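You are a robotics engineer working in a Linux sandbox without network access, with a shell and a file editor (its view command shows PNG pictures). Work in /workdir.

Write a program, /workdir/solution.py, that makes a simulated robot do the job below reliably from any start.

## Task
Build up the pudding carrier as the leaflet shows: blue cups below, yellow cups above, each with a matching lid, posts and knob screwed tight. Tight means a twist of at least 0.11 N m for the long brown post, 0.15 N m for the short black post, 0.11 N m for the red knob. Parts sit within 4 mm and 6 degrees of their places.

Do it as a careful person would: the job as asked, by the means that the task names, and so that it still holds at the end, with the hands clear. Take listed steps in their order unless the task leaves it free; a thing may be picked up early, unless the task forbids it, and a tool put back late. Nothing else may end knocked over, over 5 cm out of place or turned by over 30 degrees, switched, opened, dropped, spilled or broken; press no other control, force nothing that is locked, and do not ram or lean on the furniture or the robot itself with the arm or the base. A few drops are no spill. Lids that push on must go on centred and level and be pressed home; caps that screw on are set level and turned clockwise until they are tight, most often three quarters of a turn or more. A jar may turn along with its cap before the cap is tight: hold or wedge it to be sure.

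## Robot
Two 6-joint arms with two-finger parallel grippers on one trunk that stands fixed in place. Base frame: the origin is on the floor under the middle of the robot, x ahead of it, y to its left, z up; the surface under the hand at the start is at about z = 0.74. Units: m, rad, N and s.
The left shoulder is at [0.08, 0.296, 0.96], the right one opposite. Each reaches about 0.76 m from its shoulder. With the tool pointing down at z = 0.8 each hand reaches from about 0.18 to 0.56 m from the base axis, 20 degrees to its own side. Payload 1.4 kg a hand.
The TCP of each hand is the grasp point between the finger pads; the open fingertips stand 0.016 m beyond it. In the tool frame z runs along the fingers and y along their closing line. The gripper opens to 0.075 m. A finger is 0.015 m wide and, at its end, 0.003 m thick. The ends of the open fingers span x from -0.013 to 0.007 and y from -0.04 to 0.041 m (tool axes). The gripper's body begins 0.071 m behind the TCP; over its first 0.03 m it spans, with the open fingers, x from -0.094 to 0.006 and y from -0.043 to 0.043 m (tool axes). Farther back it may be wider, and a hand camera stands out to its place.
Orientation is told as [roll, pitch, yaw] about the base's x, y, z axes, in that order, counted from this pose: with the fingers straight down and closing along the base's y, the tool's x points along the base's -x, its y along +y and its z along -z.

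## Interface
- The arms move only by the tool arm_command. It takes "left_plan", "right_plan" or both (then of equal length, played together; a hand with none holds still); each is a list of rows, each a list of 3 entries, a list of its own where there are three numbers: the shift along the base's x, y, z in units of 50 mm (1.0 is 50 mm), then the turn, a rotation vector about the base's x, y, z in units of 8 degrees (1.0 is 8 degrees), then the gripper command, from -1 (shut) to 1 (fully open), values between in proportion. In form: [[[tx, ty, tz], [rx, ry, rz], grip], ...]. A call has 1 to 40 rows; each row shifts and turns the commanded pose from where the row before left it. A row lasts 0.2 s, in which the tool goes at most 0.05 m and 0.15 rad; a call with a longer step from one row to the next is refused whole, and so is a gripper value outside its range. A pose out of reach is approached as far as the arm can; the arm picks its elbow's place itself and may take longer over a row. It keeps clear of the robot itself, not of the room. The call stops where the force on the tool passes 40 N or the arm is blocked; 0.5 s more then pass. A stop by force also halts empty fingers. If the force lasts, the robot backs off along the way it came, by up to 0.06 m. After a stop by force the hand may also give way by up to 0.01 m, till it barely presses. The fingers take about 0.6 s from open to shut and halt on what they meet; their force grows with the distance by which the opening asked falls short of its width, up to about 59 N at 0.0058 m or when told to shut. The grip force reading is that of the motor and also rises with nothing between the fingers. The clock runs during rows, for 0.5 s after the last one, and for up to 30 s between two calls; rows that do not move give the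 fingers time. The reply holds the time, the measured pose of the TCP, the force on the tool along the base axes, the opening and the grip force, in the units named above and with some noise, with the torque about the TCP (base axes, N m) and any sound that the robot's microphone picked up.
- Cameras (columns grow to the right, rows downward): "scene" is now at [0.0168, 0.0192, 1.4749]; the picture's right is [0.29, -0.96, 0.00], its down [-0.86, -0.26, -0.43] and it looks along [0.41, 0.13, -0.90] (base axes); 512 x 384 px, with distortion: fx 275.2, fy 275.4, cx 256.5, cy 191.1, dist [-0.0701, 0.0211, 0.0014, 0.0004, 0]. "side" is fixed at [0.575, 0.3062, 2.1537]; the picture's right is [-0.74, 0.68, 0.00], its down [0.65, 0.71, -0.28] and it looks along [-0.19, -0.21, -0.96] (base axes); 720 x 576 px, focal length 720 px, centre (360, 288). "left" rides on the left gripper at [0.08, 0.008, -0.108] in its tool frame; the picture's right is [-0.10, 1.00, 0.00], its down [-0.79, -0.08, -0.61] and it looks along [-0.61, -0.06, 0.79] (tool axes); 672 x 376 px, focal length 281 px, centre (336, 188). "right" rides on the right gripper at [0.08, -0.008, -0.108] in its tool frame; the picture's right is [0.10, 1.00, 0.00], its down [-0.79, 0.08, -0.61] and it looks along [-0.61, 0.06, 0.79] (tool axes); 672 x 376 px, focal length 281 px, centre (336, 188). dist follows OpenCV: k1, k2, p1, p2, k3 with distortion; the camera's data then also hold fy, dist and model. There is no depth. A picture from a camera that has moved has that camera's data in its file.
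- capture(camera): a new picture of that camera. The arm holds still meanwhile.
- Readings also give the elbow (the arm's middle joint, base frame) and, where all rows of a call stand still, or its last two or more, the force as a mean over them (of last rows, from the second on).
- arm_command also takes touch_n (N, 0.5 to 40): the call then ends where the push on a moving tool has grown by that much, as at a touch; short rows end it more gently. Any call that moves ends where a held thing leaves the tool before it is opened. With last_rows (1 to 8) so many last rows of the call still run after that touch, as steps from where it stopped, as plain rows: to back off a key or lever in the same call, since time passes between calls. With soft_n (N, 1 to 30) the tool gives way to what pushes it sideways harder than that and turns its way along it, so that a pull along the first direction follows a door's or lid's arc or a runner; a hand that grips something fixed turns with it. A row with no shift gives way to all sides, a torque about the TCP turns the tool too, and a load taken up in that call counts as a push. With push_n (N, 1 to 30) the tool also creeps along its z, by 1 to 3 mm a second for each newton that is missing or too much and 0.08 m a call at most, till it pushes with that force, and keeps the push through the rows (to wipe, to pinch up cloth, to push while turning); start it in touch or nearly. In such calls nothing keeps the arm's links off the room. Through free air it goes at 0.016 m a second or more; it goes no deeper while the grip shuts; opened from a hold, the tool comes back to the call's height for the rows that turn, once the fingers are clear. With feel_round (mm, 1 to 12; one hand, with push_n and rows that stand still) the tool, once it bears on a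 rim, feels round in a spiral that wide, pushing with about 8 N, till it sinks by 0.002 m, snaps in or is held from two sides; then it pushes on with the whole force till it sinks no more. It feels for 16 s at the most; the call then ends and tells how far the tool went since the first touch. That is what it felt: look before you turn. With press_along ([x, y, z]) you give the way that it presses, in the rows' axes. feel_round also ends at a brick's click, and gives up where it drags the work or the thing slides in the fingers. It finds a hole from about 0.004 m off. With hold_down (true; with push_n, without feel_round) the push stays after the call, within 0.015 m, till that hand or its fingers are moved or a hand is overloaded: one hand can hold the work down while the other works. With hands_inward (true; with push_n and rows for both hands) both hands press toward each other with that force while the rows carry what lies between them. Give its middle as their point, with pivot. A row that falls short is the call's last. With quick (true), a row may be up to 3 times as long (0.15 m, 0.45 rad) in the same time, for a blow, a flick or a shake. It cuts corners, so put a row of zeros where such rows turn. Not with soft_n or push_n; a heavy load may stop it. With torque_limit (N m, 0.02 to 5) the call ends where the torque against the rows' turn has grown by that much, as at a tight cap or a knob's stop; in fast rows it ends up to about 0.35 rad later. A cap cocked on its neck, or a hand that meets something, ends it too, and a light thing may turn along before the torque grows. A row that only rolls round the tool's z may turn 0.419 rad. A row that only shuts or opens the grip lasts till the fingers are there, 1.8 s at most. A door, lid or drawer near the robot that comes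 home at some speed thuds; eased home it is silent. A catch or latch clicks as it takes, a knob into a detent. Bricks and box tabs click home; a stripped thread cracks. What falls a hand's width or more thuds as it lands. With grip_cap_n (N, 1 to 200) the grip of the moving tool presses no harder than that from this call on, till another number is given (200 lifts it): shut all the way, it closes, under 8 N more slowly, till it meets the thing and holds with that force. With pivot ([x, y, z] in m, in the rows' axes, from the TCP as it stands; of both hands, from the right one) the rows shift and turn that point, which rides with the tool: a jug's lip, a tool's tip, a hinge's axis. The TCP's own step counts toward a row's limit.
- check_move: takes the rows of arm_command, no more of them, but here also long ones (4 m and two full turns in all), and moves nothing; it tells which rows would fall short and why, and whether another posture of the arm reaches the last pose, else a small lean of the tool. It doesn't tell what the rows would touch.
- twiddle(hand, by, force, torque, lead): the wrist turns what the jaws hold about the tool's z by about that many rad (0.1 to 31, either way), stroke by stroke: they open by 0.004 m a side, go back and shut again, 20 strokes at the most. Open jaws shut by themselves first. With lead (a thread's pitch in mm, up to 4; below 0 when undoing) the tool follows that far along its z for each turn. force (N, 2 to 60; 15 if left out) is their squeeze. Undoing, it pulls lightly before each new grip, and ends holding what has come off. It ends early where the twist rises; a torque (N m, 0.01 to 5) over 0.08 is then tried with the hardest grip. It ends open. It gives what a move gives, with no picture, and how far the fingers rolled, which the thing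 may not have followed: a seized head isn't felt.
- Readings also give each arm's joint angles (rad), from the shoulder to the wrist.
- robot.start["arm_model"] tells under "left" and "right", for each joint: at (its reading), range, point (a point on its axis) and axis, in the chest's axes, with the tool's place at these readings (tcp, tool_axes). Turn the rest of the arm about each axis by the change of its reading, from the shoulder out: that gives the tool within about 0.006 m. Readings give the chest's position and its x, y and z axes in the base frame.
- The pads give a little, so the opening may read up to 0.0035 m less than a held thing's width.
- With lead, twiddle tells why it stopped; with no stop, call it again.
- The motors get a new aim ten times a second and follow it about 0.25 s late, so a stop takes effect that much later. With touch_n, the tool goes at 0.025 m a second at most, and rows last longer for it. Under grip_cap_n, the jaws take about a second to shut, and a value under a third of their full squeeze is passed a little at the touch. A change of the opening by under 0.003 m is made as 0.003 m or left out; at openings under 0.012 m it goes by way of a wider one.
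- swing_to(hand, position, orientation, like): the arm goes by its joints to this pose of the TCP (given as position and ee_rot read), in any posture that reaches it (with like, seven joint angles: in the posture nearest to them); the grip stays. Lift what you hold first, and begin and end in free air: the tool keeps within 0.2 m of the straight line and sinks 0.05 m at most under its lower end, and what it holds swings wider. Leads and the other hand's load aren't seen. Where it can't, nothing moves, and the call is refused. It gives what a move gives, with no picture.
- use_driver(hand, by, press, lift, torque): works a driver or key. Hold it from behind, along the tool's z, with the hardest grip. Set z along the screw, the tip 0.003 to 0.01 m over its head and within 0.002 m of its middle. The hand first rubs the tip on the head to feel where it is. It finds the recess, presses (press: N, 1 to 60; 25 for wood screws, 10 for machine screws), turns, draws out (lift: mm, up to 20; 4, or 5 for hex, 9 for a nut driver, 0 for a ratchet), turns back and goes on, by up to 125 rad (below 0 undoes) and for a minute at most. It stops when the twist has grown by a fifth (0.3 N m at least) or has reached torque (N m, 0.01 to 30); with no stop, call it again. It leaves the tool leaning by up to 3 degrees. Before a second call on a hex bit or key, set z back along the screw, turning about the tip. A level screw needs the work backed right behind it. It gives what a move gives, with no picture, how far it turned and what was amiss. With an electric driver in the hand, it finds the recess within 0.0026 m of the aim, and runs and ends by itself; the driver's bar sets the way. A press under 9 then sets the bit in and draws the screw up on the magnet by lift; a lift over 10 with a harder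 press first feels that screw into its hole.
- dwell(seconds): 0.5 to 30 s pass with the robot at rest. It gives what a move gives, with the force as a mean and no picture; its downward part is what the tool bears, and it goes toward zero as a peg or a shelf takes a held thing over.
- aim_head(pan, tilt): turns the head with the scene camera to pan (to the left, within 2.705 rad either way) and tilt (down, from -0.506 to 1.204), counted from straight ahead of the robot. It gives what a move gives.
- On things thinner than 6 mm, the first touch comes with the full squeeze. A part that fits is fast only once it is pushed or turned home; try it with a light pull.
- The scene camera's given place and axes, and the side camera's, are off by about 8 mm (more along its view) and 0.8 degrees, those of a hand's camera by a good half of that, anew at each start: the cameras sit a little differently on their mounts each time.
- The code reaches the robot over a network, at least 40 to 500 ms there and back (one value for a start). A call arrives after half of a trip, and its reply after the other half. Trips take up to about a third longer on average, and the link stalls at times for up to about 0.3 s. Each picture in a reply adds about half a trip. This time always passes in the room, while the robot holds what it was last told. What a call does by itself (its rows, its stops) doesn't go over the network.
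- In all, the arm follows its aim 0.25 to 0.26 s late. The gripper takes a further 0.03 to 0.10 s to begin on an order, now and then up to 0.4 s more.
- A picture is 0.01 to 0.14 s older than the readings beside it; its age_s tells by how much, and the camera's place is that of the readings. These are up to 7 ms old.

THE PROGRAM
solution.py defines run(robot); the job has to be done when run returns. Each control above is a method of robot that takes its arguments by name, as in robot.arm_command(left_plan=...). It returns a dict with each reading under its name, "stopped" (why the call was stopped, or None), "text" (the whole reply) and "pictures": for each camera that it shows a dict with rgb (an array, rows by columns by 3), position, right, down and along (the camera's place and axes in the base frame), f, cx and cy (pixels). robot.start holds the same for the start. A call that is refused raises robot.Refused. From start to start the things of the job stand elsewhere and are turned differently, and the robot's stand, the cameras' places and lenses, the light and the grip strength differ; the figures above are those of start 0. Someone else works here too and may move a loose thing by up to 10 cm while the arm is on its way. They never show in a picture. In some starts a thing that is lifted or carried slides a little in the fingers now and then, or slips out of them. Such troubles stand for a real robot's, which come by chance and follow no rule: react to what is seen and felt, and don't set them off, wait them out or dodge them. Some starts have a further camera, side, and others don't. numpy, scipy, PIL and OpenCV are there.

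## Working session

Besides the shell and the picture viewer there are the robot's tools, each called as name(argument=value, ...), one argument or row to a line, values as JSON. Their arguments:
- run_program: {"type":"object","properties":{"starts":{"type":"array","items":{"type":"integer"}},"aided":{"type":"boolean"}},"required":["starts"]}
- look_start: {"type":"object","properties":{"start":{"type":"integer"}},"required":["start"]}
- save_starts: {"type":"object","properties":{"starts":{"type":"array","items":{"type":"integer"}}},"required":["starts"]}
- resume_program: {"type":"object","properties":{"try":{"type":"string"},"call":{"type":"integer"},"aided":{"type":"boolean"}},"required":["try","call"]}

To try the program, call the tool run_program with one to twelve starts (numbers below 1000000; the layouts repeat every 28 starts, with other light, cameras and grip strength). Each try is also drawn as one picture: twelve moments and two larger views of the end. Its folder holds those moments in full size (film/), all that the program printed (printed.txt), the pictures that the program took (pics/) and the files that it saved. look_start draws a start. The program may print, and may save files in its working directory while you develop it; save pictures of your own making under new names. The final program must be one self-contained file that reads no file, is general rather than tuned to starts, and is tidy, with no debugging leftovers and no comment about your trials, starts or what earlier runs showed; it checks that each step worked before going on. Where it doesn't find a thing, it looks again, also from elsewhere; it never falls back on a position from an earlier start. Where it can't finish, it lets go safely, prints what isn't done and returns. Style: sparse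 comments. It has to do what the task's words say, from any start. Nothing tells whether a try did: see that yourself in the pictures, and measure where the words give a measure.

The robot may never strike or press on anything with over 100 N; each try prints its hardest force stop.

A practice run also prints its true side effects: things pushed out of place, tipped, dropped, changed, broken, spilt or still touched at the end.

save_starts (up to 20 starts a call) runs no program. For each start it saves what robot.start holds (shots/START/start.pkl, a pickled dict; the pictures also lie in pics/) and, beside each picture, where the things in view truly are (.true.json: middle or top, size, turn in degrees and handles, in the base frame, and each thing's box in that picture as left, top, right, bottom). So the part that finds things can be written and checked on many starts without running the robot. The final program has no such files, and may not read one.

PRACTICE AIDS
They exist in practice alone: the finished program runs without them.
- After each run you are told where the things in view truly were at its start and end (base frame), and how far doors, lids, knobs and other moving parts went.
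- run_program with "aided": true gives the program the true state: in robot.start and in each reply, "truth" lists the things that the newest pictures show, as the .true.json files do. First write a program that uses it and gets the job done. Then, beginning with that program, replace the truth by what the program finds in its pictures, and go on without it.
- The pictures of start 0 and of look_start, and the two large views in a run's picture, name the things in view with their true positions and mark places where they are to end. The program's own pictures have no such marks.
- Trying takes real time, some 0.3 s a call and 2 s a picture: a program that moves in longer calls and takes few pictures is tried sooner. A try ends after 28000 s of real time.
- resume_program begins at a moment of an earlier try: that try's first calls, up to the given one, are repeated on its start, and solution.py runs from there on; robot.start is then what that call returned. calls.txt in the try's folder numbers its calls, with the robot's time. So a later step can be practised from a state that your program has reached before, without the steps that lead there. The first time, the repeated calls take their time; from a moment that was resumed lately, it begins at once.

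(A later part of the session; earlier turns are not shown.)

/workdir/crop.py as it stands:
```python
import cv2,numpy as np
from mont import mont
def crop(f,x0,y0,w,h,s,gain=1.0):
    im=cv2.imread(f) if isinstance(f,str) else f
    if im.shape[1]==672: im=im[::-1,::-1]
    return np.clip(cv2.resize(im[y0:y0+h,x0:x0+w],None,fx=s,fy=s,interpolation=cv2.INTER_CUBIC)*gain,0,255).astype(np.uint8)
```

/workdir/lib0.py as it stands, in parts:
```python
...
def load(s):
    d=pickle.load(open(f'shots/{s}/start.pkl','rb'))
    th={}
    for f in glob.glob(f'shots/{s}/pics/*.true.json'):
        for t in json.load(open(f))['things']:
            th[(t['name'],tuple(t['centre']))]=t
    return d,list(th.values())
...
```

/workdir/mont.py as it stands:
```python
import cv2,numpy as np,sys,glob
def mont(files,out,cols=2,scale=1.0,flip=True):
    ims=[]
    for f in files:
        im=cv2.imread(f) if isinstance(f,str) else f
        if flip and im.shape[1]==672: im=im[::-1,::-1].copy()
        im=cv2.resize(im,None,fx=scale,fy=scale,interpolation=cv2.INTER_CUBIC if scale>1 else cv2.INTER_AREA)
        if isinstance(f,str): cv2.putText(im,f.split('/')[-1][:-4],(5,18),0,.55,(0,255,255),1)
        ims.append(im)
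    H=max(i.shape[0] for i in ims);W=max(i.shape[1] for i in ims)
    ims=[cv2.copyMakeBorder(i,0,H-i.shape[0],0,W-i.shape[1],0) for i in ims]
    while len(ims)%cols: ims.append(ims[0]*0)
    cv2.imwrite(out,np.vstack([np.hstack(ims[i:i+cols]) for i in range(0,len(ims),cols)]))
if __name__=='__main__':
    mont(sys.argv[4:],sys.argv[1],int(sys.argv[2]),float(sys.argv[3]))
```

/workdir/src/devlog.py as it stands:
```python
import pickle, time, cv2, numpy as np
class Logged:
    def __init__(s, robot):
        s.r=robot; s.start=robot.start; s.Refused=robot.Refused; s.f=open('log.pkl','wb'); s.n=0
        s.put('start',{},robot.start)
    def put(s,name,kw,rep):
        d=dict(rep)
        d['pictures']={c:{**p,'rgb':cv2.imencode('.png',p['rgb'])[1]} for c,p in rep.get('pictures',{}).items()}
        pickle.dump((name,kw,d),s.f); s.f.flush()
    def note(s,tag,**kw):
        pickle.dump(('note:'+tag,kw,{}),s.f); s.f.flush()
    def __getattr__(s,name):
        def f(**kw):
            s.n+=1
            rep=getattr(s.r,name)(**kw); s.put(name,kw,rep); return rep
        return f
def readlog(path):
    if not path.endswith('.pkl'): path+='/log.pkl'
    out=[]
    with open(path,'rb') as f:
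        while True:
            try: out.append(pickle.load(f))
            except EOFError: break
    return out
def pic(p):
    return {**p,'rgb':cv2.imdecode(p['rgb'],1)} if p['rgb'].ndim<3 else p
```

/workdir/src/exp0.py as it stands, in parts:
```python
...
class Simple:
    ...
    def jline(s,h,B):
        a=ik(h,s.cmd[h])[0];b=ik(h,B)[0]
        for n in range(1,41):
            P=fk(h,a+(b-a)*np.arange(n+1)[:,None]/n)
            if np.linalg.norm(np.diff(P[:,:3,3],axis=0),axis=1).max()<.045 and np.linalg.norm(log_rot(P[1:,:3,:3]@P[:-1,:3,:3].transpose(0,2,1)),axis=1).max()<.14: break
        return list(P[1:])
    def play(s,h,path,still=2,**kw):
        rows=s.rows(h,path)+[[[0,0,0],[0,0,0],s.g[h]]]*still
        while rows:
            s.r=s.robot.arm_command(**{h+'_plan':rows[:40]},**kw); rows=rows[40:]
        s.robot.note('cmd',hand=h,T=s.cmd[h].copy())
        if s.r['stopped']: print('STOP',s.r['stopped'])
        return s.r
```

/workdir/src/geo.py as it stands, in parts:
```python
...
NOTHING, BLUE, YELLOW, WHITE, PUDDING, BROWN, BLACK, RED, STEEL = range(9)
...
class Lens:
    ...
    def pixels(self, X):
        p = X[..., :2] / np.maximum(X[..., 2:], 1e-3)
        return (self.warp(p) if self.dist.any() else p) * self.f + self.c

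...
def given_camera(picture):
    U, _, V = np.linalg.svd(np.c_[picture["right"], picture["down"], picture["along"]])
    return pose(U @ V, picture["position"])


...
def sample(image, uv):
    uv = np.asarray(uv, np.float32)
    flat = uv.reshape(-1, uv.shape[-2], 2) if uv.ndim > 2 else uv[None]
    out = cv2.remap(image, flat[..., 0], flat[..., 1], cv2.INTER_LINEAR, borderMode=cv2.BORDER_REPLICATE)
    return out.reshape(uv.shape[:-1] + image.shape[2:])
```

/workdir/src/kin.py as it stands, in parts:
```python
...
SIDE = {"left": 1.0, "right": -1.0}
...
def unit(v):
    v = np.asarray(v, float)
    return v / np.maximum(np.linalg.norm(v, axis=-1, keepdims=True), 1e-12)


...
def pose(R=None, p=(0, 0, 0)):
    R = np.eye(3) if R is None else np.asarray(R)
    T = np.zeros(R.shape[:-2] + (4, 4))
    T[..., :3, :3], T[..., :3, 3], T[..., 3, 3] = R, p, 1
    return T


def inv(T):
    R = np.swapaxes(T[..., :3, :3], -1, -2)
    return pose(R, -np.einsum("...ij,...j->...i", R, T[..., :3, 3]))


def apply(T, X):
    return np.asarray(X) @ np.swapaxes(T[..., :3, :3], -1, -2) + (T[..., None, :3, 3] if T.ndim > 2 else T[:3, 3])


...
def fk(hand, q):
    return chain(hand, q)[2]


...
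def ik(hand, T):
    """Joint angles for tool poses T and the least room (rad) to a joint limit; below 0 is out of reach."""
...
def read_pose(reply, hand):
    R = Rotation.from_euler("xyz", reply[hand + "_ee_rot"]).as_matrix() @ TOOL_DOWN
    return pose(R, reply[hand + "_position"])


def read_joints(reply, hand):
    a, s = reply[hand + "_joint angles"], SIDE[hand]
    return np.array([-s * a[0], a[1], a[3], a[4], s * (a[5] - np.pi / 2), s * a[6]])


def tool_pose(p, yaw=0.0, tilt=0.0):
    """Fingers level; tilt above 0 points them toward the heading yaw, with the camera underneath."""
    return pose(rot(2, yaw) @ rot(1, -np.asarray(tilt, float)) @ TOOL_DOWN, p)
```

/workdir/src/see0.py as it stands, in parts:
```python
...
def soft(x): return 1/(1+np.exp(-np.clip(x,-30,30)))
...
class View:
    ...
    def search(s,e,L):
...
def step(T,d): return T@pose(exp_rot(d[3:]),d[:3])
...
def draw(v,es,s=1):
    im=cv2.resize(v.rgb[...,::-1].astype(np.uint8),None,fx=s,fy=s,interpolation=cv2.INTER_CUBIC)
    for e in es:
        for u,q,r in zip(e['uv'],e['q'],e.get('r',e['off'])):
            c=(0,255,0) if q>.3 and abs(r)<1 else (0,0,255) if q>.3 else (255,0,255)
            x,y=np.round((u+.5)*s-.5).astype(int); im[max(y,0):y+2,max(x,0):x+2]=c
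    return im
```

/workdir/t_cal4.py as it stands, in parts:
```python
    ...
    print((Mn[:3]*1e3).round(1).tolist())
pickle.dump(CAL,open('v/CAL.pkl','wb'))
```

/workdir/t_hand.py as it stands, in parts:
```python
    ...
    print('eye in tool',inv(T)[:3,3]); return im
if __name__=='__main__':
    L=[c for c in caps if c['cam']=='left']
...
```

View /workdir/v/a.png

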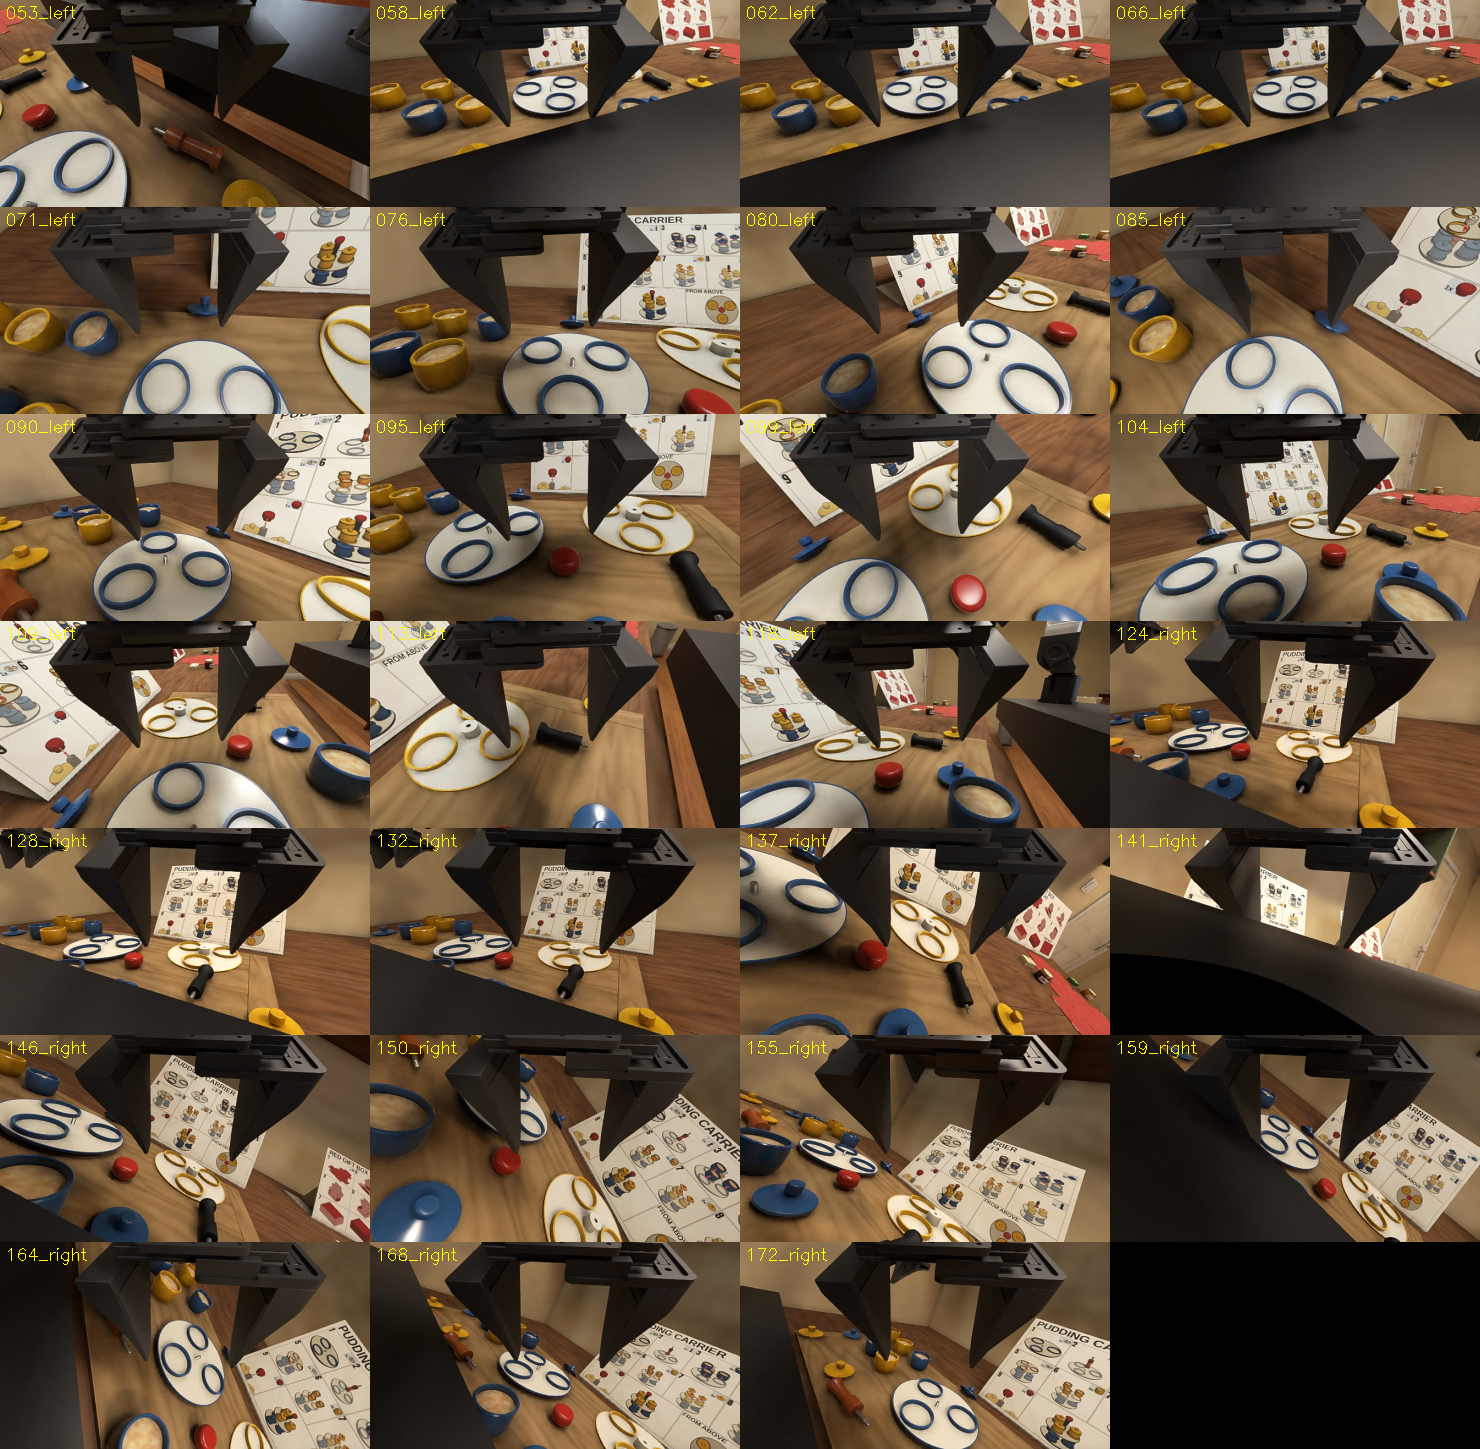

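```bash
cd /workdir && cat > t.py <<'E'
from crop import *
P='runs/007_start0/pics/'
ims=[crop(P+'053_left.png',250,190,180,140,4,1.6),crop(P+'095_left.png',490,220,180,140,4,1.8),crop(P+'155_right.png',0,200,180,140,4,1.6),
crop(P+'076_left.png',0,170,210,163,3.43,1.3),crop(P+'118_left.png',200,220,180,140,4,1.3),crop(P+'076_left.png',300,230,180,140,4,1.2),
crop(P+'109_left.png',0,280,120,93,6,1.6),crop(P+'113_left.png',120,150,180,140,4,1.2)]
mont(ims,'v/a.png',2,.85,False)
E
python3 t.py
```

```text
(no output)
```

View /workdir/v/a.png

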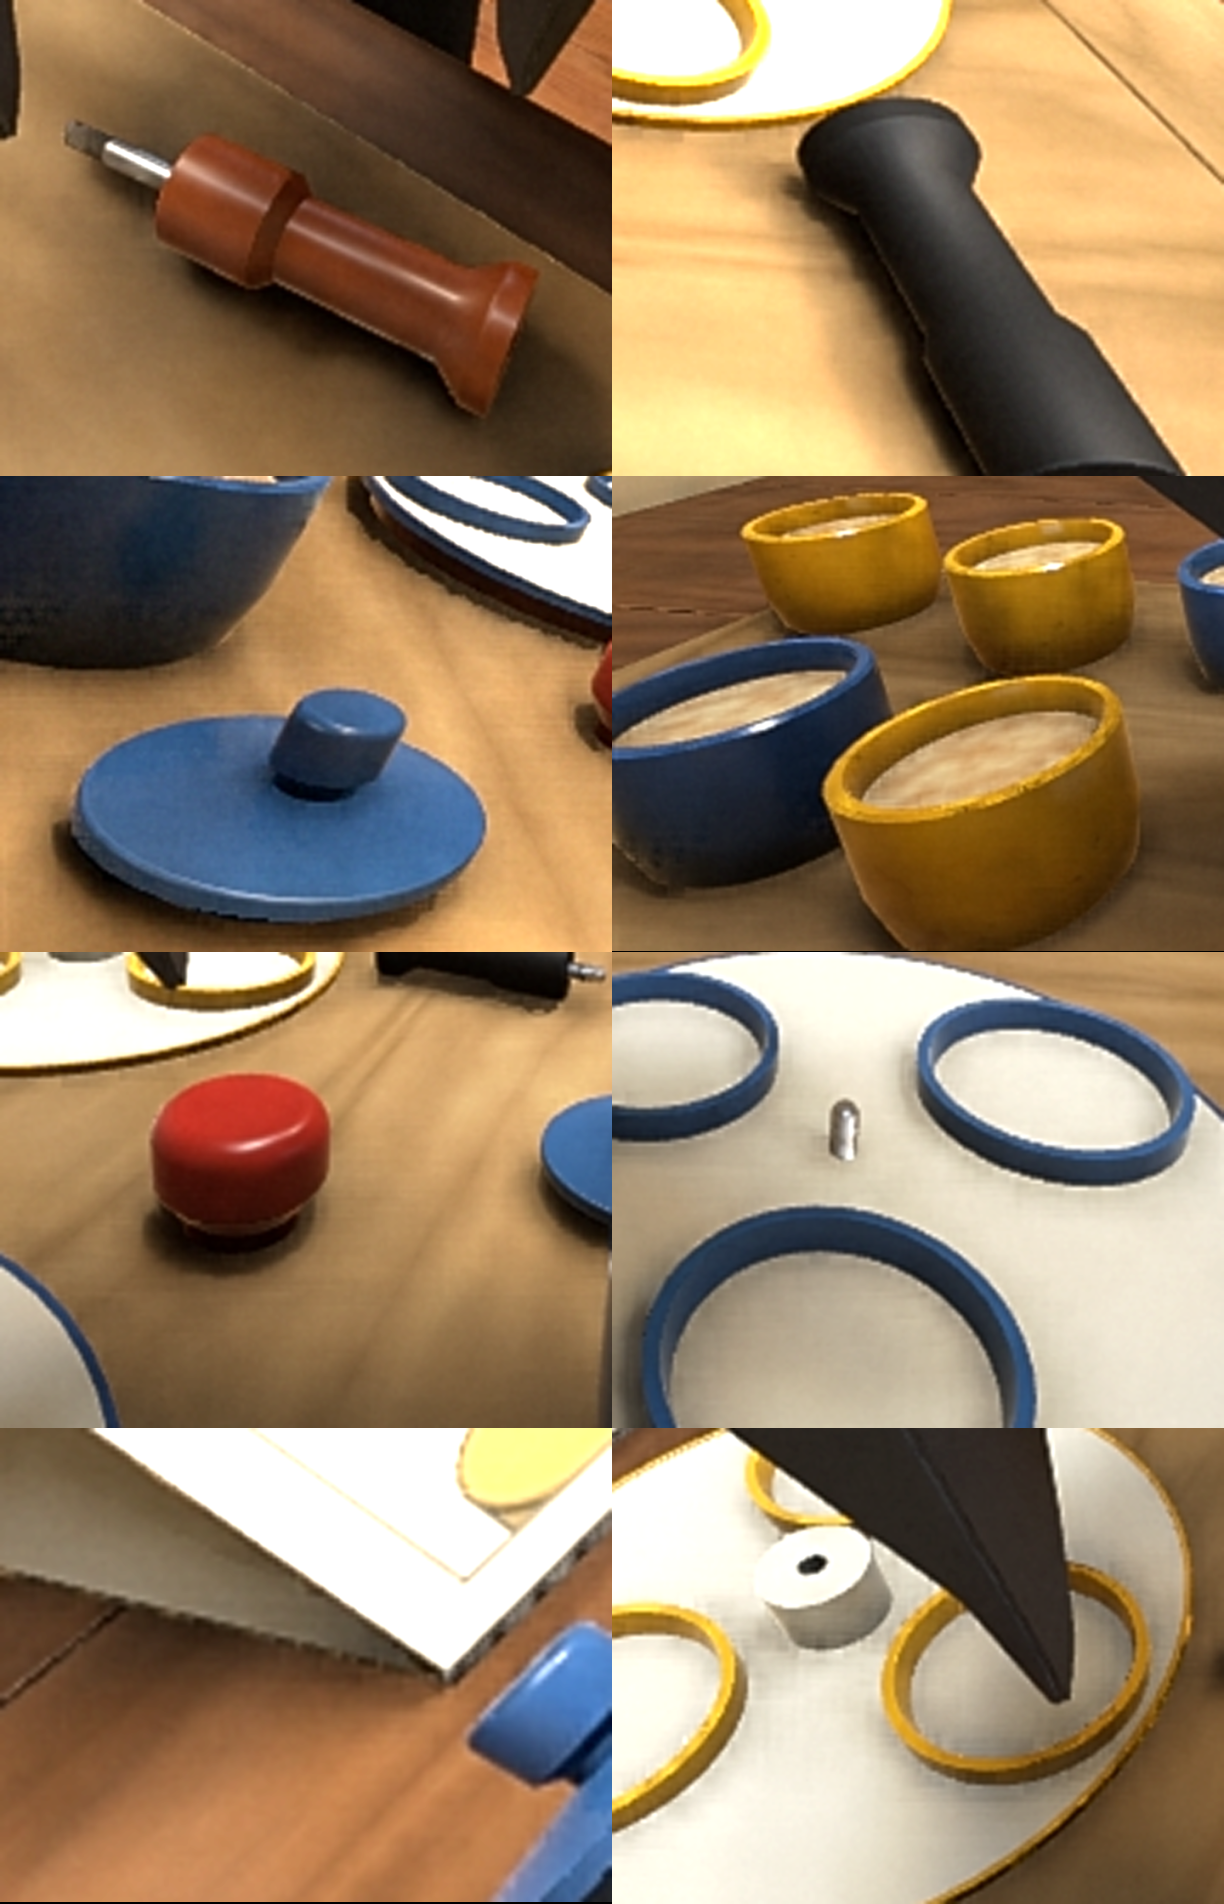

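```bash
cd /workdir && cat > solution.py <<'E'
import sys; sys.path.insert(0,'/workdir/src')
from devlog import *
from exp0 import *
def run(robot):
    robot=Logged(robot); S=Simple(robot)
    S.play('left',S.jline('left',tool_pose([.28,.42,.97])))
    h='right'
    S.play(h,S.jline(h,tool_pose([.47,-.05,.9],.5,.6)))
    robot.note('fine')
    for j in range(6):
        st=[.0015,.003,.002,.002,.002,.002][j]
        for d,n in ((.03,1),(st,6),(-st,16)):
            for k in range(n):
                q=ik(h,S.cmd[h])[0]; q[j]+=d
                S.play(h,[fk(h,q)],0); robot.note('step',j=j,q=q,T=read_pose(S.r,h),a=read_joints(S.r,h))
    rng=np.random.default_rng(0); q0=ik(h,S.cmd[h])[0]
    for k in range(40):
        a=ik(h,S.cmd[h])[0]; q=q0+rng.uniform(-1,1,6)*[.15,.06,.06,.1,.2,.3]
        if k%2: q=a+np.sign(q0-a)*.035
        n=int(abs(q-a).max()/.04)+1+(k%4>1)*3
        S.play(h,list(fk(h,a+(q-a)*np.arange(1,n+1)[:,None]/n)),0); robot.note('rnd',q=q,T=read_pose(S.r,h),a=read_joints(S.r,h),n=n)
        if k%5==0:
            S.play(h,[],3); robot.note('rest',q=q,T=read_pose(S.r,h),a=read_joints(S.r,h),n=n)
E
```

```text
(no output)
```

run_program(
  starts=[2,5],
  aided=true,
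)

```text
start 2: the program ran to its end; ended at 194 s after 188 calls; force stops 0; side effects: none; picture: runs/008_start2/film.png
truly, at the start (base frame, m): upper tier middle [0.589, -0.258, 0.764], turned 13.0 degrees; blue pudding cup middle [0.712, 0.03, 0.767], turned 88.0 degrees; blue cup lid middle [0.501, 0.393, 0.762], turned 13.0 degrees; blue pudding cup middle [0.517, 0.238, 0.775], turned 83.0 degrees; blue cup lid middle [0.361, 0.13, 0.767], turned 64.0 degrees; blue pudding cup middle [0.383, -0.16, 0.775], turned 67.0 degrees; blue cup lid middle [0.376, -0.246, 0.767], turned 93.0 degrees; yellow pudding cup middle [0.629, 0.237, 0.775], turned 99.0 degrees; yellow cup lid middle [0.409, 0.237, 0.767], turned -90.0 degrees; yellow pudding cup middle [0.603, 0.342, 0.775], turned -59.0 degrees; yellow cup lid middle [0.338, 0.323, 0.762], turned -160.0 degrees; yellow pudding cup middle [0.46, 0.144, 0.775], turned 2.0 degrees; yellow cup lid middle [0.35, -0.377, 0.767], turned -149.0 degrees; long brown post middle [0.389, 0.06, 0.806], turned -90.0 degrees; short black post middle [0.405, -0.029, 0.766], turned -22.0 degrees; red knob middle [0.372, -0.086, 0.767], turned 0.0 degrees
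truly, at the end (base frame, m): upper tier middle [0.589, -0.258, 0.764], turned 13.0 degrees; blue pudding cup middle [0.712, 0.03, 0.767], turned 88.0 degrees; blue cup lid middle [0.501, 0.393, 0.762], turned 13.0 degrees; blue pudding cup middle [0.517, 0.238, 0.775], turned 83.0 degrees; blue cup lid middle [0.361, 0.13, 0.767], turned 64.0 degrees; blue pudding cup middle [0.383, -0.16, 0.775], turned 67.0 degrees; blue cup lid middle [0.376, -0.246, 0.767], turned 93.0 degrees; yellow pudding cup middle [0.629, 0.237, 0.775], turned 99.0 degrees; yellow cup lid middle [0.409, 0.237, 0.767], turned -90.0 degrees; yellow pudding cup middle [0.603, 0.342, 0.775], turned -59.0 degrees; yellow cup lid middle [0.338, 0.323, 0.762], turned -160.0 degrees; yellow pudding cup middle [0.46, 0.144, 0.775], turned 2.0 degrees; yellow cup lid middle [0.35, -0.377, 0.767], turned -149.0 degrees; long brown post middle [0.389, 0.06, 0.806], turned -90.0 degrees; short black post middle [0.405, -0.029, 0.766], turned -22.0 degrees; red knob middle [0.372, -0.086, 0.767], turned 0.0 degrees

start 5: the program ran to its end; ended at 204 s after 188 calls; force stops 0; side effects: none; picture: runs/008_start5/film.png
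truly, at the start (base frame, m): upper tier middle [0.569, -0.235, 0.764], turned -90.0 degrees; blue pudding cup middle [0.636, 0.144, 0.775], turned -86.0 degrees; blue cup lid middle [0.511, 0.371, 0.767], turned 144.0 degrees; blue pudding cup middle [0.507, 0.252, 0.775], turned -120.0 degrees; blue cup lid middle [0.409, 0.15, 0.767], turned -90.0 degrees; blue pudding cup middle [0.409, -0.15, 0.775], turned -90.0 degrees; blue cup lid middle [0.362, -0.256, 0.767], turned 3.0 degrees; yellow pudding cup middle [0.589, 0.235, 0.775], turned -99.0 degrees; yellow cup lid middle [0.362, 0.241, 0.767], turned -56.0 degrees; yellow pudding cup middle [0.657, 0.341, 0.775], turned -21.0 degrees; yellow cup lid middle [0.353, 0.332, 0.767], turned 62.0 degrees; yellow pudding cup middle [0.509, 0.15, 0.775], turned -90.0 degrees; yellow cup lid middle [0.466, -0.379, 0.767], turned 120.0 degrees; long brown post middle [0.32, 0.058, 0.753], turned 174.0 degrees; short black post middle [0.694, 0.077, 0.758], turned 56.0 degrees; red knob middle [0.379, -0.078, 0.767], turned 90.0 degrees
truly, at the end (base frame, m): upper tier middle [0.569, -0.235, 0.764], turned -90.0 degrees; blue pudding cup middle [0.636, 0.144, 0.775], turned -86.0 degrees; blue cup lid middle [0.511, 0.371, 0.767], turned 144.0 degrees; blue pudding cup middle [0.507, 0.252, 0.775], turned -120.0 degrees; blue cup lid middle [0.409, 0.15, 0.767], turned -90.0 degrees; blue pudding cup middle [0.409, -0.15, 0.775], turned -90.0 degrees; blue cup lid middle [0.362, -0.256, 0.767], turned 3.0 degrees; yellow pudding cup middle [0.589, 0.235, 0.775], turned -99.0 degrees; yellow cup lid middle [0.362, 0.241, 0.767], turned -56.0 degrees; yellow pudding cup middle [0.657, 0.341, 0.775], turned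 -21.0 degrees; yellow cup lid middle [0.353, 0.332, 0.767], turned 62.0 degrees; yellow pudding cup middle [0.509, 0.15, 0.775], turned -90.0 degrees; yellow cup lid middle [0.466, -0.379, 0.767], turned 120.0 degrees; long brown post middle [0.32, 0.058, 0.753], turned 174.0 degrees; short black post middle [0.694, 0.077, 0.758], turned 56.0 degrees; red knob middle [0.379, -0.078, 0.767], turned 90.0 degrees
```

```bash
cd /workdir && cat > t.py <<'E'
import sys; sys.path.insert(0,'src')
from devlog import *; from kin import *
np.set_printoptions(precision=1,suppress=True,linewidth=200)
for run in ('008_start2','008_start5'):
    L=readlog('runs/'+run); st=[kw for n,kw,r in L if n=='note:step']
    for j in range(6):
        s=[k for k in st if k['j']==j]; qa=np.array([ik('right',k['T'])[0] for k in s]); qc=np.array([k['q'] for k in s])
        print(j,'e',1000*(qc-qa)[:,j]); 
    R=[(n,kw) for n,kw,r in L if n in('note:rnd','note:rest')]; prev=st[-1]['q']
    E=[];S=[];N=[]
    for n,k in R:
        e=k['q']-ik('right',k['T'])[0]
        if n=='note:rest': print('rest',1000*(e-E[-1])); continue
        E.append(e);S.append((k['q']-prev));N.append(k['n']); prev=k['q']
    E=np.array(E)*1000;S=np.array(S)
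    for j in range(6):
        p=S[:,j]>.03;m=S[:,j]<-.03
        print(j,'+ %.1f sd %.1f  - %.1f sd %.1f'%(E[p,j].mean(),E[p,j].std(),E[m,j].mean(),E[m,j].std()), E[p,j][:14])
E
python3 t.py
```

```text
0 e [ 5.   4.4  5.5  3.   4.3  5.3  5.7  4.5  3.5  3.7  2.5  1.3  1.1  0.6  0.2 -0.8 -2.  -0.6 -2.1  0.8  0.4 -1.1 -2.6]
1 e [ 10.3  13.3  15.    9.    8.7  11.8  11.7   8.8   6.3   2.6  -0.5  -3.2  -6.   -8.6 -10.2 -13.6 -15.2 -18.6 -20.3 -19.2 -16.4 -19.3 -18.9]
2 e [ 7.3  3.3  5.5  7.1 10.6  5.5  7.7  6.4  2.2  0.2  0.7 -1.3 -0.2 -2.5 -3.8  3.4  1.9 -0.6 -2.2 -2.  -2.  -1.9 -3.3]
3 e [  7.5   4.    5.2   6.9  -4.   -2.5  -1.   -3.3  -5.4  -0.2  -2.3  -4.3  -7.3  -6.7  -8.7 -10.7  -8.4 -10.5 -13.3 -13.   -7.6  -3.4  -6. ]
4 e [  9.   10.9  13.1  -0.2   2.1   4.1   6.8   4.1   1.9  -0.7  -2.4  -4.4  -1.8  -3.9  -5.9   0.7  -1.2  -3.7  -5.8  -7.6  -9.7  -8.1 -10.1]
5 e [  6.1   1.7   3.6   5.6   3.9   6.4   8.4   3.3   2.    0.   -4.2  -6.2  -2.   -3.6  -5.4  -3.8  -5.5  -7.5  -8.6  -8.6 -10.1 -12.1  -6.3]
rest [ 0.   0.2 -0.4  1.2 -0.2  0.2]
rest [ 0.3  0.   0.4 -0.4 -0.2 -0.3]
rest [-1.   1.7  0.9 -0.9  3.  -4.1]
rest [-1.1 -0.9  1.   0.9 -0.   0.2]
rest [ 0.1  0.5 -0.7  0.3 -0.  -0.1]
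rest [-2.   0.1 -1.6  1.7  2.   0. ]
rest [ 0.   0.1  0.3 -0.4  0.   0. ]
rest [-0.1  5.  -0.9  1.   1.8  2. ]
0 + 7.5 sd 2.0  - 0.7 sd 1.4 [ 4.2  8.3  5.7  7.   6.   6.2  7.4  9.6  6.  10.3  6.9  9.8  8.3  7.5]
1 + 10.5 sd 3.3  - -16.5 sd 3.4 [10.5 10.1  9.8  7.8 13.  11.4  7.1  6.5 14.6 15.6 15.7  6.3  7.6]
2 + 10.0 sd 5.0  - -2.9 sd 5.2 [16.8  9.3 12.7 16.2 -1.2  7.3 16.2  4.1 13.5 10.3  4.5  7.  11.1 12.1]
3 + 0.4 sd 5.7  - -10.0 sd 4.5 [ 3.3 -4.7 -0.9  8.5 -6.  -5.9  8.1  4.8 -6.2 -1.2  5.9 -1.1  5.8  9. ]
4 + 4.9 sd 2.9  - -4.9 sd 3.1 [10.4  1.5  3.6  7.3  4.   5.1  2.2  6.   4.  -0.3  6.1  3.1  2.9  2.7]
5 + 2.5 sd 2.7  - -8.9 sd 2.5 [ 6.8 -0.   7.7  5.8  3.5  5.6  0.2  1.1  1.6  1.   3.7  2.4 -0.3 -1.5]
0 e [ 2.4  3.5  5.   5.2  4.5  5.8  4.2  3.   1.6  1.2  3.7  0.6  0.5 -0.3 -2.1 -3.4 -4.9 -4.6 -5.3 -6.6 -7.  -4.5 -4.4]
1 e [ 12.1  15.4   7.8   9.1  12.1  15.9   9.5   6.7   4.3   1.3  -1.5  -4.1  -7.   -9.6 -12.5 -15.7 -16.  -16.7 -18.  -15.4 -18.7 -19.1 -17.3]
2 e [ 6.1  7.4  8.5  9.6  8.1  8.9  8.6  5.7  3.6  2.6  0.   3.5  1.7 -3.4 -5.  -6.5 -7.4 -1.6 -4.  -6.4 -6.7 -8.4 -9.4]
3 e [  4.8   7.2   8.5   6.4   7.4  -3.7  -2.5  -4.2   0.3  -1.5  -3.8  -3.2  -8.3 -10.6  -9.9 -12.1  -5.6  -6.9  -9.3 -11.9 -15.  -16.8  -4.2]
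4 e [  8.1   9.5   8.5  10.7  13.8   3.7   5.8   3.7   2.9   0.7  -1.1  -3.2  -5.1  -7.4  -8.1  -1.2  -3.1  -5.1  -7.5  -9.8 -11.7   0.4  -0.4]
5 e [  0.3   1.9   3.9   1.9   3.9   5.9   2.6   0.6  -0.4  -2.4  -4.4  -6.3  -2.2  -4.2  -6.2  -8.2 -10.2  -9.9 -11.9 -13.9  -8.6 -10.6  -9.9]
rest [  1.2   1.1   3.6   0.6 -10.8  -2.7]
rest [-0.3 -1.3  1.6 -0.3  0.2  0.3]
rest [ 0.2  1.1  1.6 -0.6 -0.8 -0.8]
rest [-0.1 -0.3  1.3 -1.   0.   0.1]
rest [-1.5 -0.5 -1.1 -0.9  1.9  0.7]
rest [-0.2 -0.3 -0.5 -1.2  0.4  0. ]
rest [-0.5  0.1  0.6 -0.6  1.4  2. ]
rest [ 0.1 -0.3  0.5 -0.2 -0.1 -0.1]
0 + 7.5 sd 1.8  - -0.1 sd 1.7 [ 4.3  6.   8.3  8.4  5.5  6.5 10.3 10.   6.2  6.7 10.5  5.8  8.9  7.7]
1 + 10.6 sd 2.4  - -16.1 sd 2.7 [10.9  8.6  5.  12.6 11.2 10.  11.8 12.2 14.1  6.7 10.8 10.7 12.4]
2 + 10.7 sd 3.9  - -4.1 sd 3.2 [19.1 14.4 11.6  8.6  8.8  3.7 13.7  8.8  9.7  8.2 10.5 15.4  5.4 11.2]
3 + 0.6 sd 3.5  - -11.9 sd 3.3 [-4.7  3.1 -0.2 -3.5 -2.4  2.3 -1.1 -4.3 -0.5  2.   2.2  4.7  7.  -3.8]
4 + 6.3 sd 2.8  - -5.3 sd 2.7 [13.1  6.8  4.   6.5 10.2  1.1  4.6  9.5  5.3  6.5  6.1  4.9  8.   5. ]
5 + 1.5 sd 3.2  - -8.3 sd 2.3 [ 6.1 -0.9  2.3  0.6  4.7  7.5  2.6  5.4  0.6  3.4  0.8 -5.2 -2.8 -0.5]
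```

```bash
cd /workdir
cat > t.py <<'E'
import sys; sys.path.insert(0,'src')
from geo import *; from lib0 import load; from mont import mont
np.set_printoptions(precision=5,suppress=True,linewidth=200)
for h in SIDE:
    Ms=[];F=[]
    for s in range(32):
        d,_=load(s); p=d['pictures'][h]; Ms.append(inv(read_pose(d,h))@given_camera(p)); F.append([p['f'],p['cx'],p['cy'],d[h+'_grip_width'],p['rgb'].shape[0]])
    print(h,np.mean(Ms,0),np.std(Ms,0).max(),np.mean(F,0),np.std(F,0))
print([ (round(load(s)[0]['pictures']['scene']['f']),'side' in load(s)[0]['pictures']) for s in range(0,32,4)])
print(load(0)[0].keys())
ims=[np.clip(255*(load(s)[0]['pictures']['right']['rgb'][...,::-1]/255.)**.6,0,255).astype(np.uint8) for s in (0,1,2,3,5,6)]
mont(ims,'v/a.png',2,1.1)
E
python3 t.py
```

```text
left [[-0.09749 -0.78712 -0.60904  0.07987]
 [ 0.99523 -0.07708 -0.0597   0.00777]
 [ 0.00005 -0.61196  0.79089 -0.10821]
 [ 0.       0.       0.       1.     ]] 0.001407042453741056 [281.4   336.    188.      0.075 376.   ] [0.      0.      0.      0.00007 0.     ]
right [[ 0.09751 -0.7871  -0.60907  0.07964]
 [ 0.99523  0.07731  0.05942 -0.00756]
 [ 0.00032 -0.61196  0.79089 -0.10709]
 [ 0.       0.       0.       1.     ]] 0.00114988090486364 [281.4   336.    188.      0.075 376.   ] [0.      0.      0.      0.00007 0.     ]
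[(275, True), (264, True), (212, True), (261, True), (210, True), (222, True), (206, True), (258, True)]
dict_keys(['stopped', 'text', 'time_s', 'left_position', 'left_ee_rot', 'left_force', 'left_torque', 'left_grip_width', 'left_grip_force', 'left_joint angles', 'left_elbow', 'right_position', 'right_ee_rot', 'right_force', 'right_torque', 'right_grip_width', 'right_grip_force', 'right_joint angles', 'right_elbow', 'chest position', 'chest axes', 'head pan, tilt', 'pictures', 'arm_model'])
```

View /workdir/v/a.png

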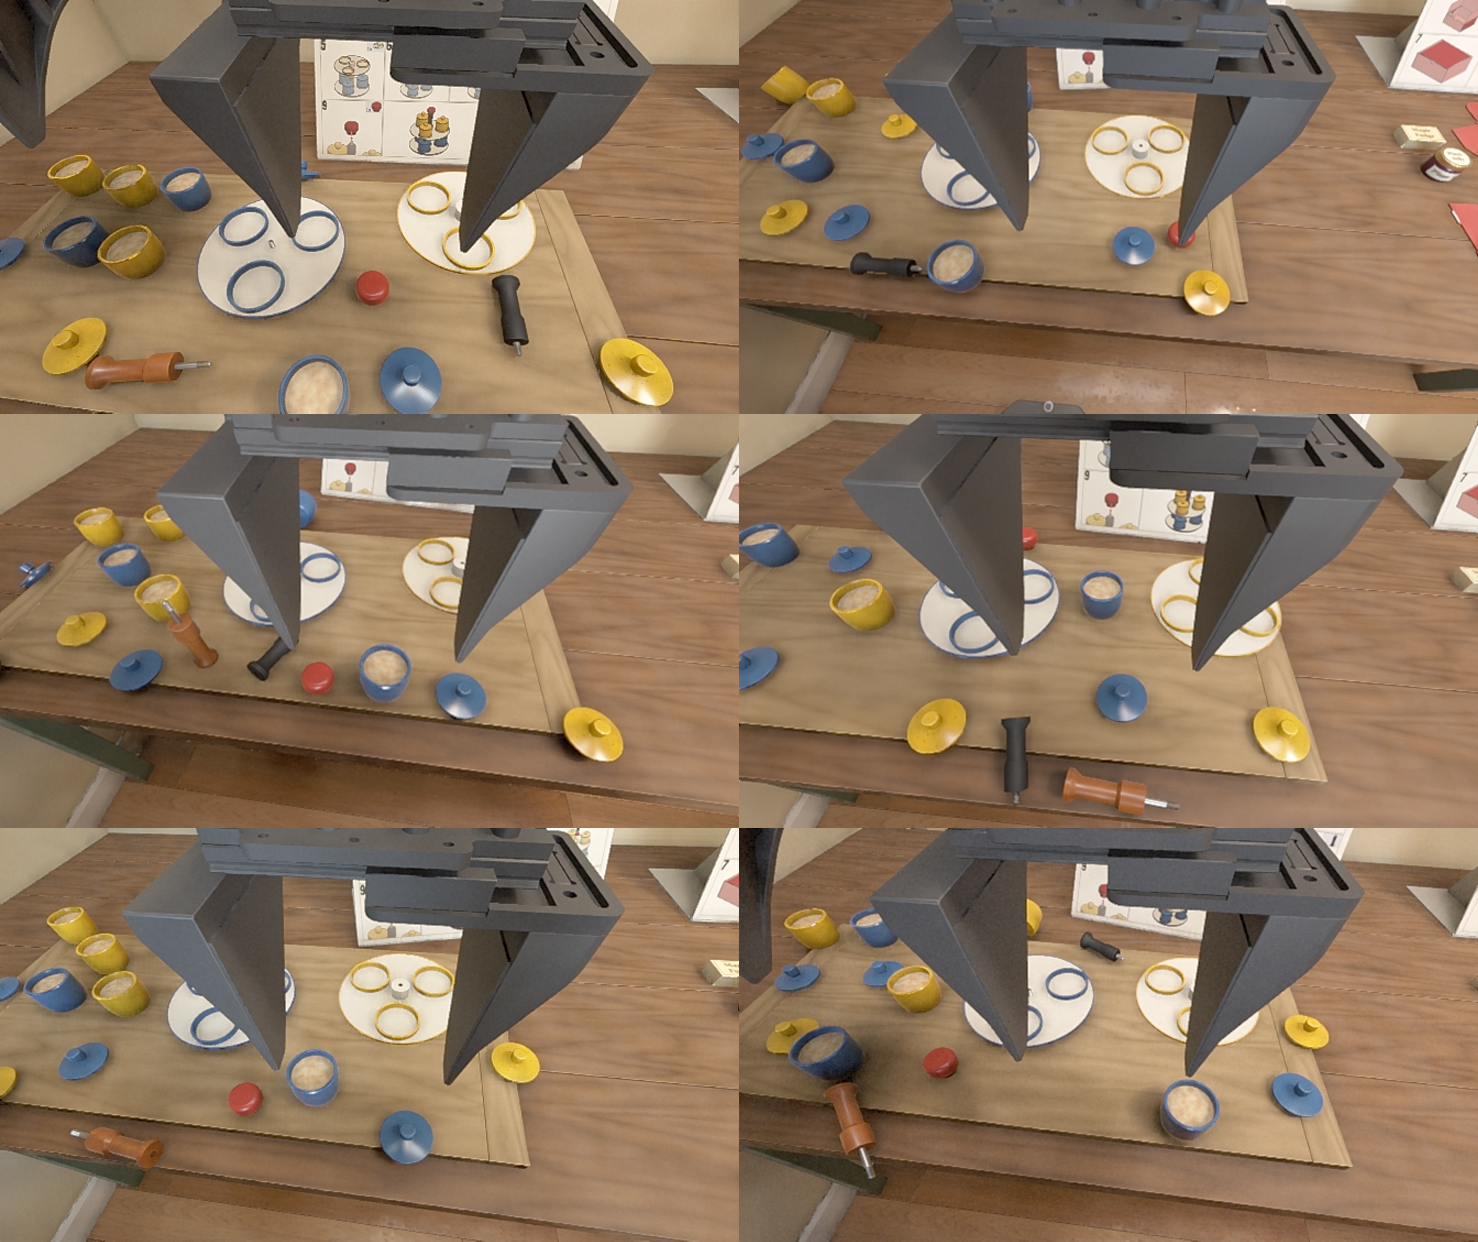

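```bash
cd /workdir && cat > t_fing.py <<'E'
import sys; sys.path.insert(0,'src')
from see0 import *; from lib0 import load; from mont import mont
from devlog import *
np.set_printoptions(precision=2,suppress=True,linewidth=200)
def nominal(h):
    s=SIDE[h]; R=np.array([[-.0975*s,-.7871,-.609],[.9952,-.0772*s,-.0596*s],[0,-.612,.7909]]); U,_,V=np.linalg.svd(R)
    return pose(U@V,[.0799,.0078,-.1082] if s>0 else [.0796,-.0076,-.1071])
ZB=np.array([15,10,2,-6,-14,-22,-30,-38.]); ZF=np.array([15,10,4,-2,-10,-18,-26,-34.])
p0=np.r_[[-4,-9,-16,-23,-30,-37.5,-45,-55.],[2.5,4.5,7,9,12.5,17,21,26.],16,.02]
def wire(p,w):
    xb,yf,zt,toe=p[:8],p[8:16],p[16],p[17]; X=[];D=[];I=[]
    for s in(1,-1):
        for P,ins in((np.c_[xb,0*xb,ZB],[1,0,0]),(np.c_[7+0*yf,yf,ZF],[0,-1,0]),(np.array([[5.5,.3,zt],[-2.5,0,zt]]),[0,0,-1])):
            P=P.copy(); P[:,1]=s*(P[:,1]+500*w+toe*(16-P[:,2]))
            for a,b in zip(P,P[1:]):
                for t in (np.arange(6)+.5)/6: X.append(a+(b-a)*t); D.append(unit(b-a)); I.append(np.array(ins)*[1,s,1])
    return np.array(X)/1000,np.array(D),np.array(I,float)
def dark(rgb):
    l=np.log(cv2.GaussianBlur(rgb.astype(np.float32),(0,0),.5)+8); c=l[...,0]-l[...,2]
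    return soft((.42-c)/.07)*soft((c+.35)/.07)*soft((4.8-l.max(2))/.12)
def edges(v,T,p,w):
    X,D,I=wire(p,w); uv=v.lens.pixels(apply(T,X)); n=unit(v.lens.pixels(apply(T,X+1e-4*D))-uv)[:,::-1]*[1,-1]
    n*=-np.sign(((v.lens.pixels(apply(T,X+1e-4*I))-uv)*n).sum(1))[:,None]
    return dict(X=X,uv=uv,n=n,w=np.ones(len(X)),p=np.array([[BLACK],[NOTHING]])*np.ones(len(X),int))
sig=np.array([.0035,.0035,.006,.007,.007,.007])
def fitm(v,h,p,w,m=None):
    M=nominal(h)
    if m is None:
        e=edges(v,inv(M),p,w); C=apply(inv(M),e['X']); g=np.stack(np.meshgrid(*[np.arange(-a,a+1,2) for a in(10,10,16)]),-1).reshape(-1,3)/1000
        uv=v.lens.pixels(C[None]-g[:,None]); B=cv2.GaussianBlur(v.planes[BLACK],(0,0),1.5)
        sc=(sample(B,uv-3*e['n'])-sample(B,uv+3*e['n'])).mean(1); m=np.r_[g[sc.argmax()],0,0,0]; Ls=(6,4,3,2,2)
    else: Ls=(2,2)
    for L in Ls:
        e=v.search(edges(v,inv(step(M,m)),p,w),L)
        f=lambda m:((e['at']-v.lens.pixels(apply(inv(step(M,m)),e['X'])))*e['n']).sum(1)
        for it in range(2):
            r=f(m); J=np.stack([(r-f(m+1e-5*k))/1e-5 for k in np.eye(6)],1); W=e['q']/(1+(r/(.3*L+.3))**2)**2/1.5**2
            H=J.T@(W[:,None]*J)+np.diag(sig**-2); m=m+np.linalg.solve(H,J.T@(W*r)-m/sig**2)
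    e['r']=f(m); return m,e,J,W,H
if __name__=='__main__':
    obs=[]
    for s in range(28):
        d,_=load(s)
        for h in SIDE:
            v=View(d['pictures'][h]); v.planes[BLACK]=dark(d['pictures'][h]['rgb']); v.P=None; v.planes=[x if i==BLACK else None for i,x in enumerate(v.planes)]; obs.append([v,h,.075,None])
    p=p0.copy(); ps=np.r_[[3]*16,.2,.0005]
    for it in range(7):
        A=np.diag(ps**-2.); b=(p0-p)/ps**2; rr=[]
        for o in obs:
            v,h,w,m=o; m,e,J,W,H=fitm(v,h,p,w,m if it%3 else None); o[3]=m; T=inv(step(nominal(h),m)); r=e['r']; o.append(e) if len(o)==4 else o.__setitem__(4,e); rr.append(r[e['q']>.5]); o[:]=o[:4]
            u=v.lens.pixels(apply(T,e['X'])); K=np.stack([((v.lens.pixels(apply(T,wire(p+k*.01*ps,w)[0]))-u)*e['n']).sum(1)/(.01*ps@k) for k in np.eye(len(p))],1)
            C=K.T@(W[:,None]*J); A+=K.T@(W[:,None]*K)-C@np.linalg.solve(H,C.T); b+=K.T@(W*r)-C@np.linalg.solve(H,J.T@(W*r)-m/sig**2)
        p+=np.linalg.solve(A,b); rr=np.concatenate(rr); print(p,np.median(abs(rr)),(abs(rr)<1).mean())
    for h in SIDE:
        m=np.array([o[3] for o in obs if o[1]==h])*1000; print(h,m.mean(0),m.std(0),m[0],m[2])
    ims=[]
    for o in obs[:4]:
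        v,h,w,m=o; e=fitm(v,h,p,w,m)[1]; v.rgb=255*(v.rgb/255)**.6; ims.append(draw(v,[e],2)[::-1,::-1][:520,200:1200])
    mont(ims,'v/a.png',2,.75,False); pickle.dump(p,open('v/fing.pkl','wb'))
    C=pickle.load(open('v/CAL.pkl','rb'))
    for k in C: print(k,C[k][0]['mount']*1000)
E
time python3 t_fing.py
```

```text
[ -5.67 -11.07 -18.07 -23.93 -30.08 -36.39 -42.81 -52.31   0.44   1.92   4.77   5.69   8.3   11.53  16.46  21.35  15.88   0.02] 0.7691341899116156 0.5658295281582952
[ -5.96 -11.51 -18.77 -24.57 -30.46 -36.47 -42.37 -48.39   0.8    0.06   4.22   4.83   6.89   9.55  12.54  16.22  15.92   0.02] 0.6287335894479908 0.5669227658714112
[ -5.21 -10.54 -18.23 -24.03 -29.91 -35.79 -41.73 -48.11   1.15   1.11   4.26   5.04   6.37   9.33  12.46  15.68  16.03   0.02] 0.25428585108885204 0.8704141080144859
[ -5.02 -10.11 -17.96 -23.79 -29.67 -35.57 -41.45 -48.07   1.71   2.72   4.19   5.12   6.28   9.13  12.39  15.57  16.09   0.02] 0.17871474409409455 0.8680277555377636
[ -4.89  -9.97 -17.8  -23.65 -29.54 -35.45 -41.3  -48.05   2.19   3.34   4.27   5.22   6.38   9.22  12.5   15.67  16.15   0.02] 0.1625792933223196 0.9671164679680335
[ -4.85  -9.91 -17.75 -23.6  -29.49 -35.4  -41.23 -47.99   2.46   3.37   4.29   5.26   6.41   9.26  12.54  15.71  16.15   0.02] 0.1293683266867134 0.9842890809112333
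[ -4.83  -9.89 -17.73 -23.58 -29.47 -35.37 -41.2  -47.97   2.55   3.39   4.31   5.28   6.43   9.29  12.57  15.75  16.15   0.02] 0.12387819267153226 0.9850843909459637
left [-0.75 -0.18  1.38  0.51 -0.64  0.2 ] [2.95 2.6  5.54 2.22 2.08 2.91] [-3.79  0.98 -0.8  -0.21 -2.67 -0.45] [ 0.59  0.14 -6.52 -0.14  0.76  3.57]
right [-0.37 -0.34 -0.62 -0.14  0.92 -0.36] [2.11 2.34 5.55 3.3  1.9  3.49] [ 3.03 -0.16  2.12 -1.7   3.54 -0.8 ] [ 2.19 -1.2  -1.89 -1.07  1.93 -0.58]
('runs/006_start0', 'left') [-3.97  1.93 -1.6  -2.63 -2.29 -1.73]
('runs/006_start0', 'right') [ 2.79 -0.02  2.5  -6.25  4.82  1.  ]
('runs/006_start2', 'left') [ 0.79  0.99 -7.75 -2.07 -1.43 -2.03]
('runs/006_start2', 'right') [ 2.04  0.4  -2.74 -2.6   2.72 -1.28]
real	0m21.559s
user	0m20.895s
sys	0m0.952s
```

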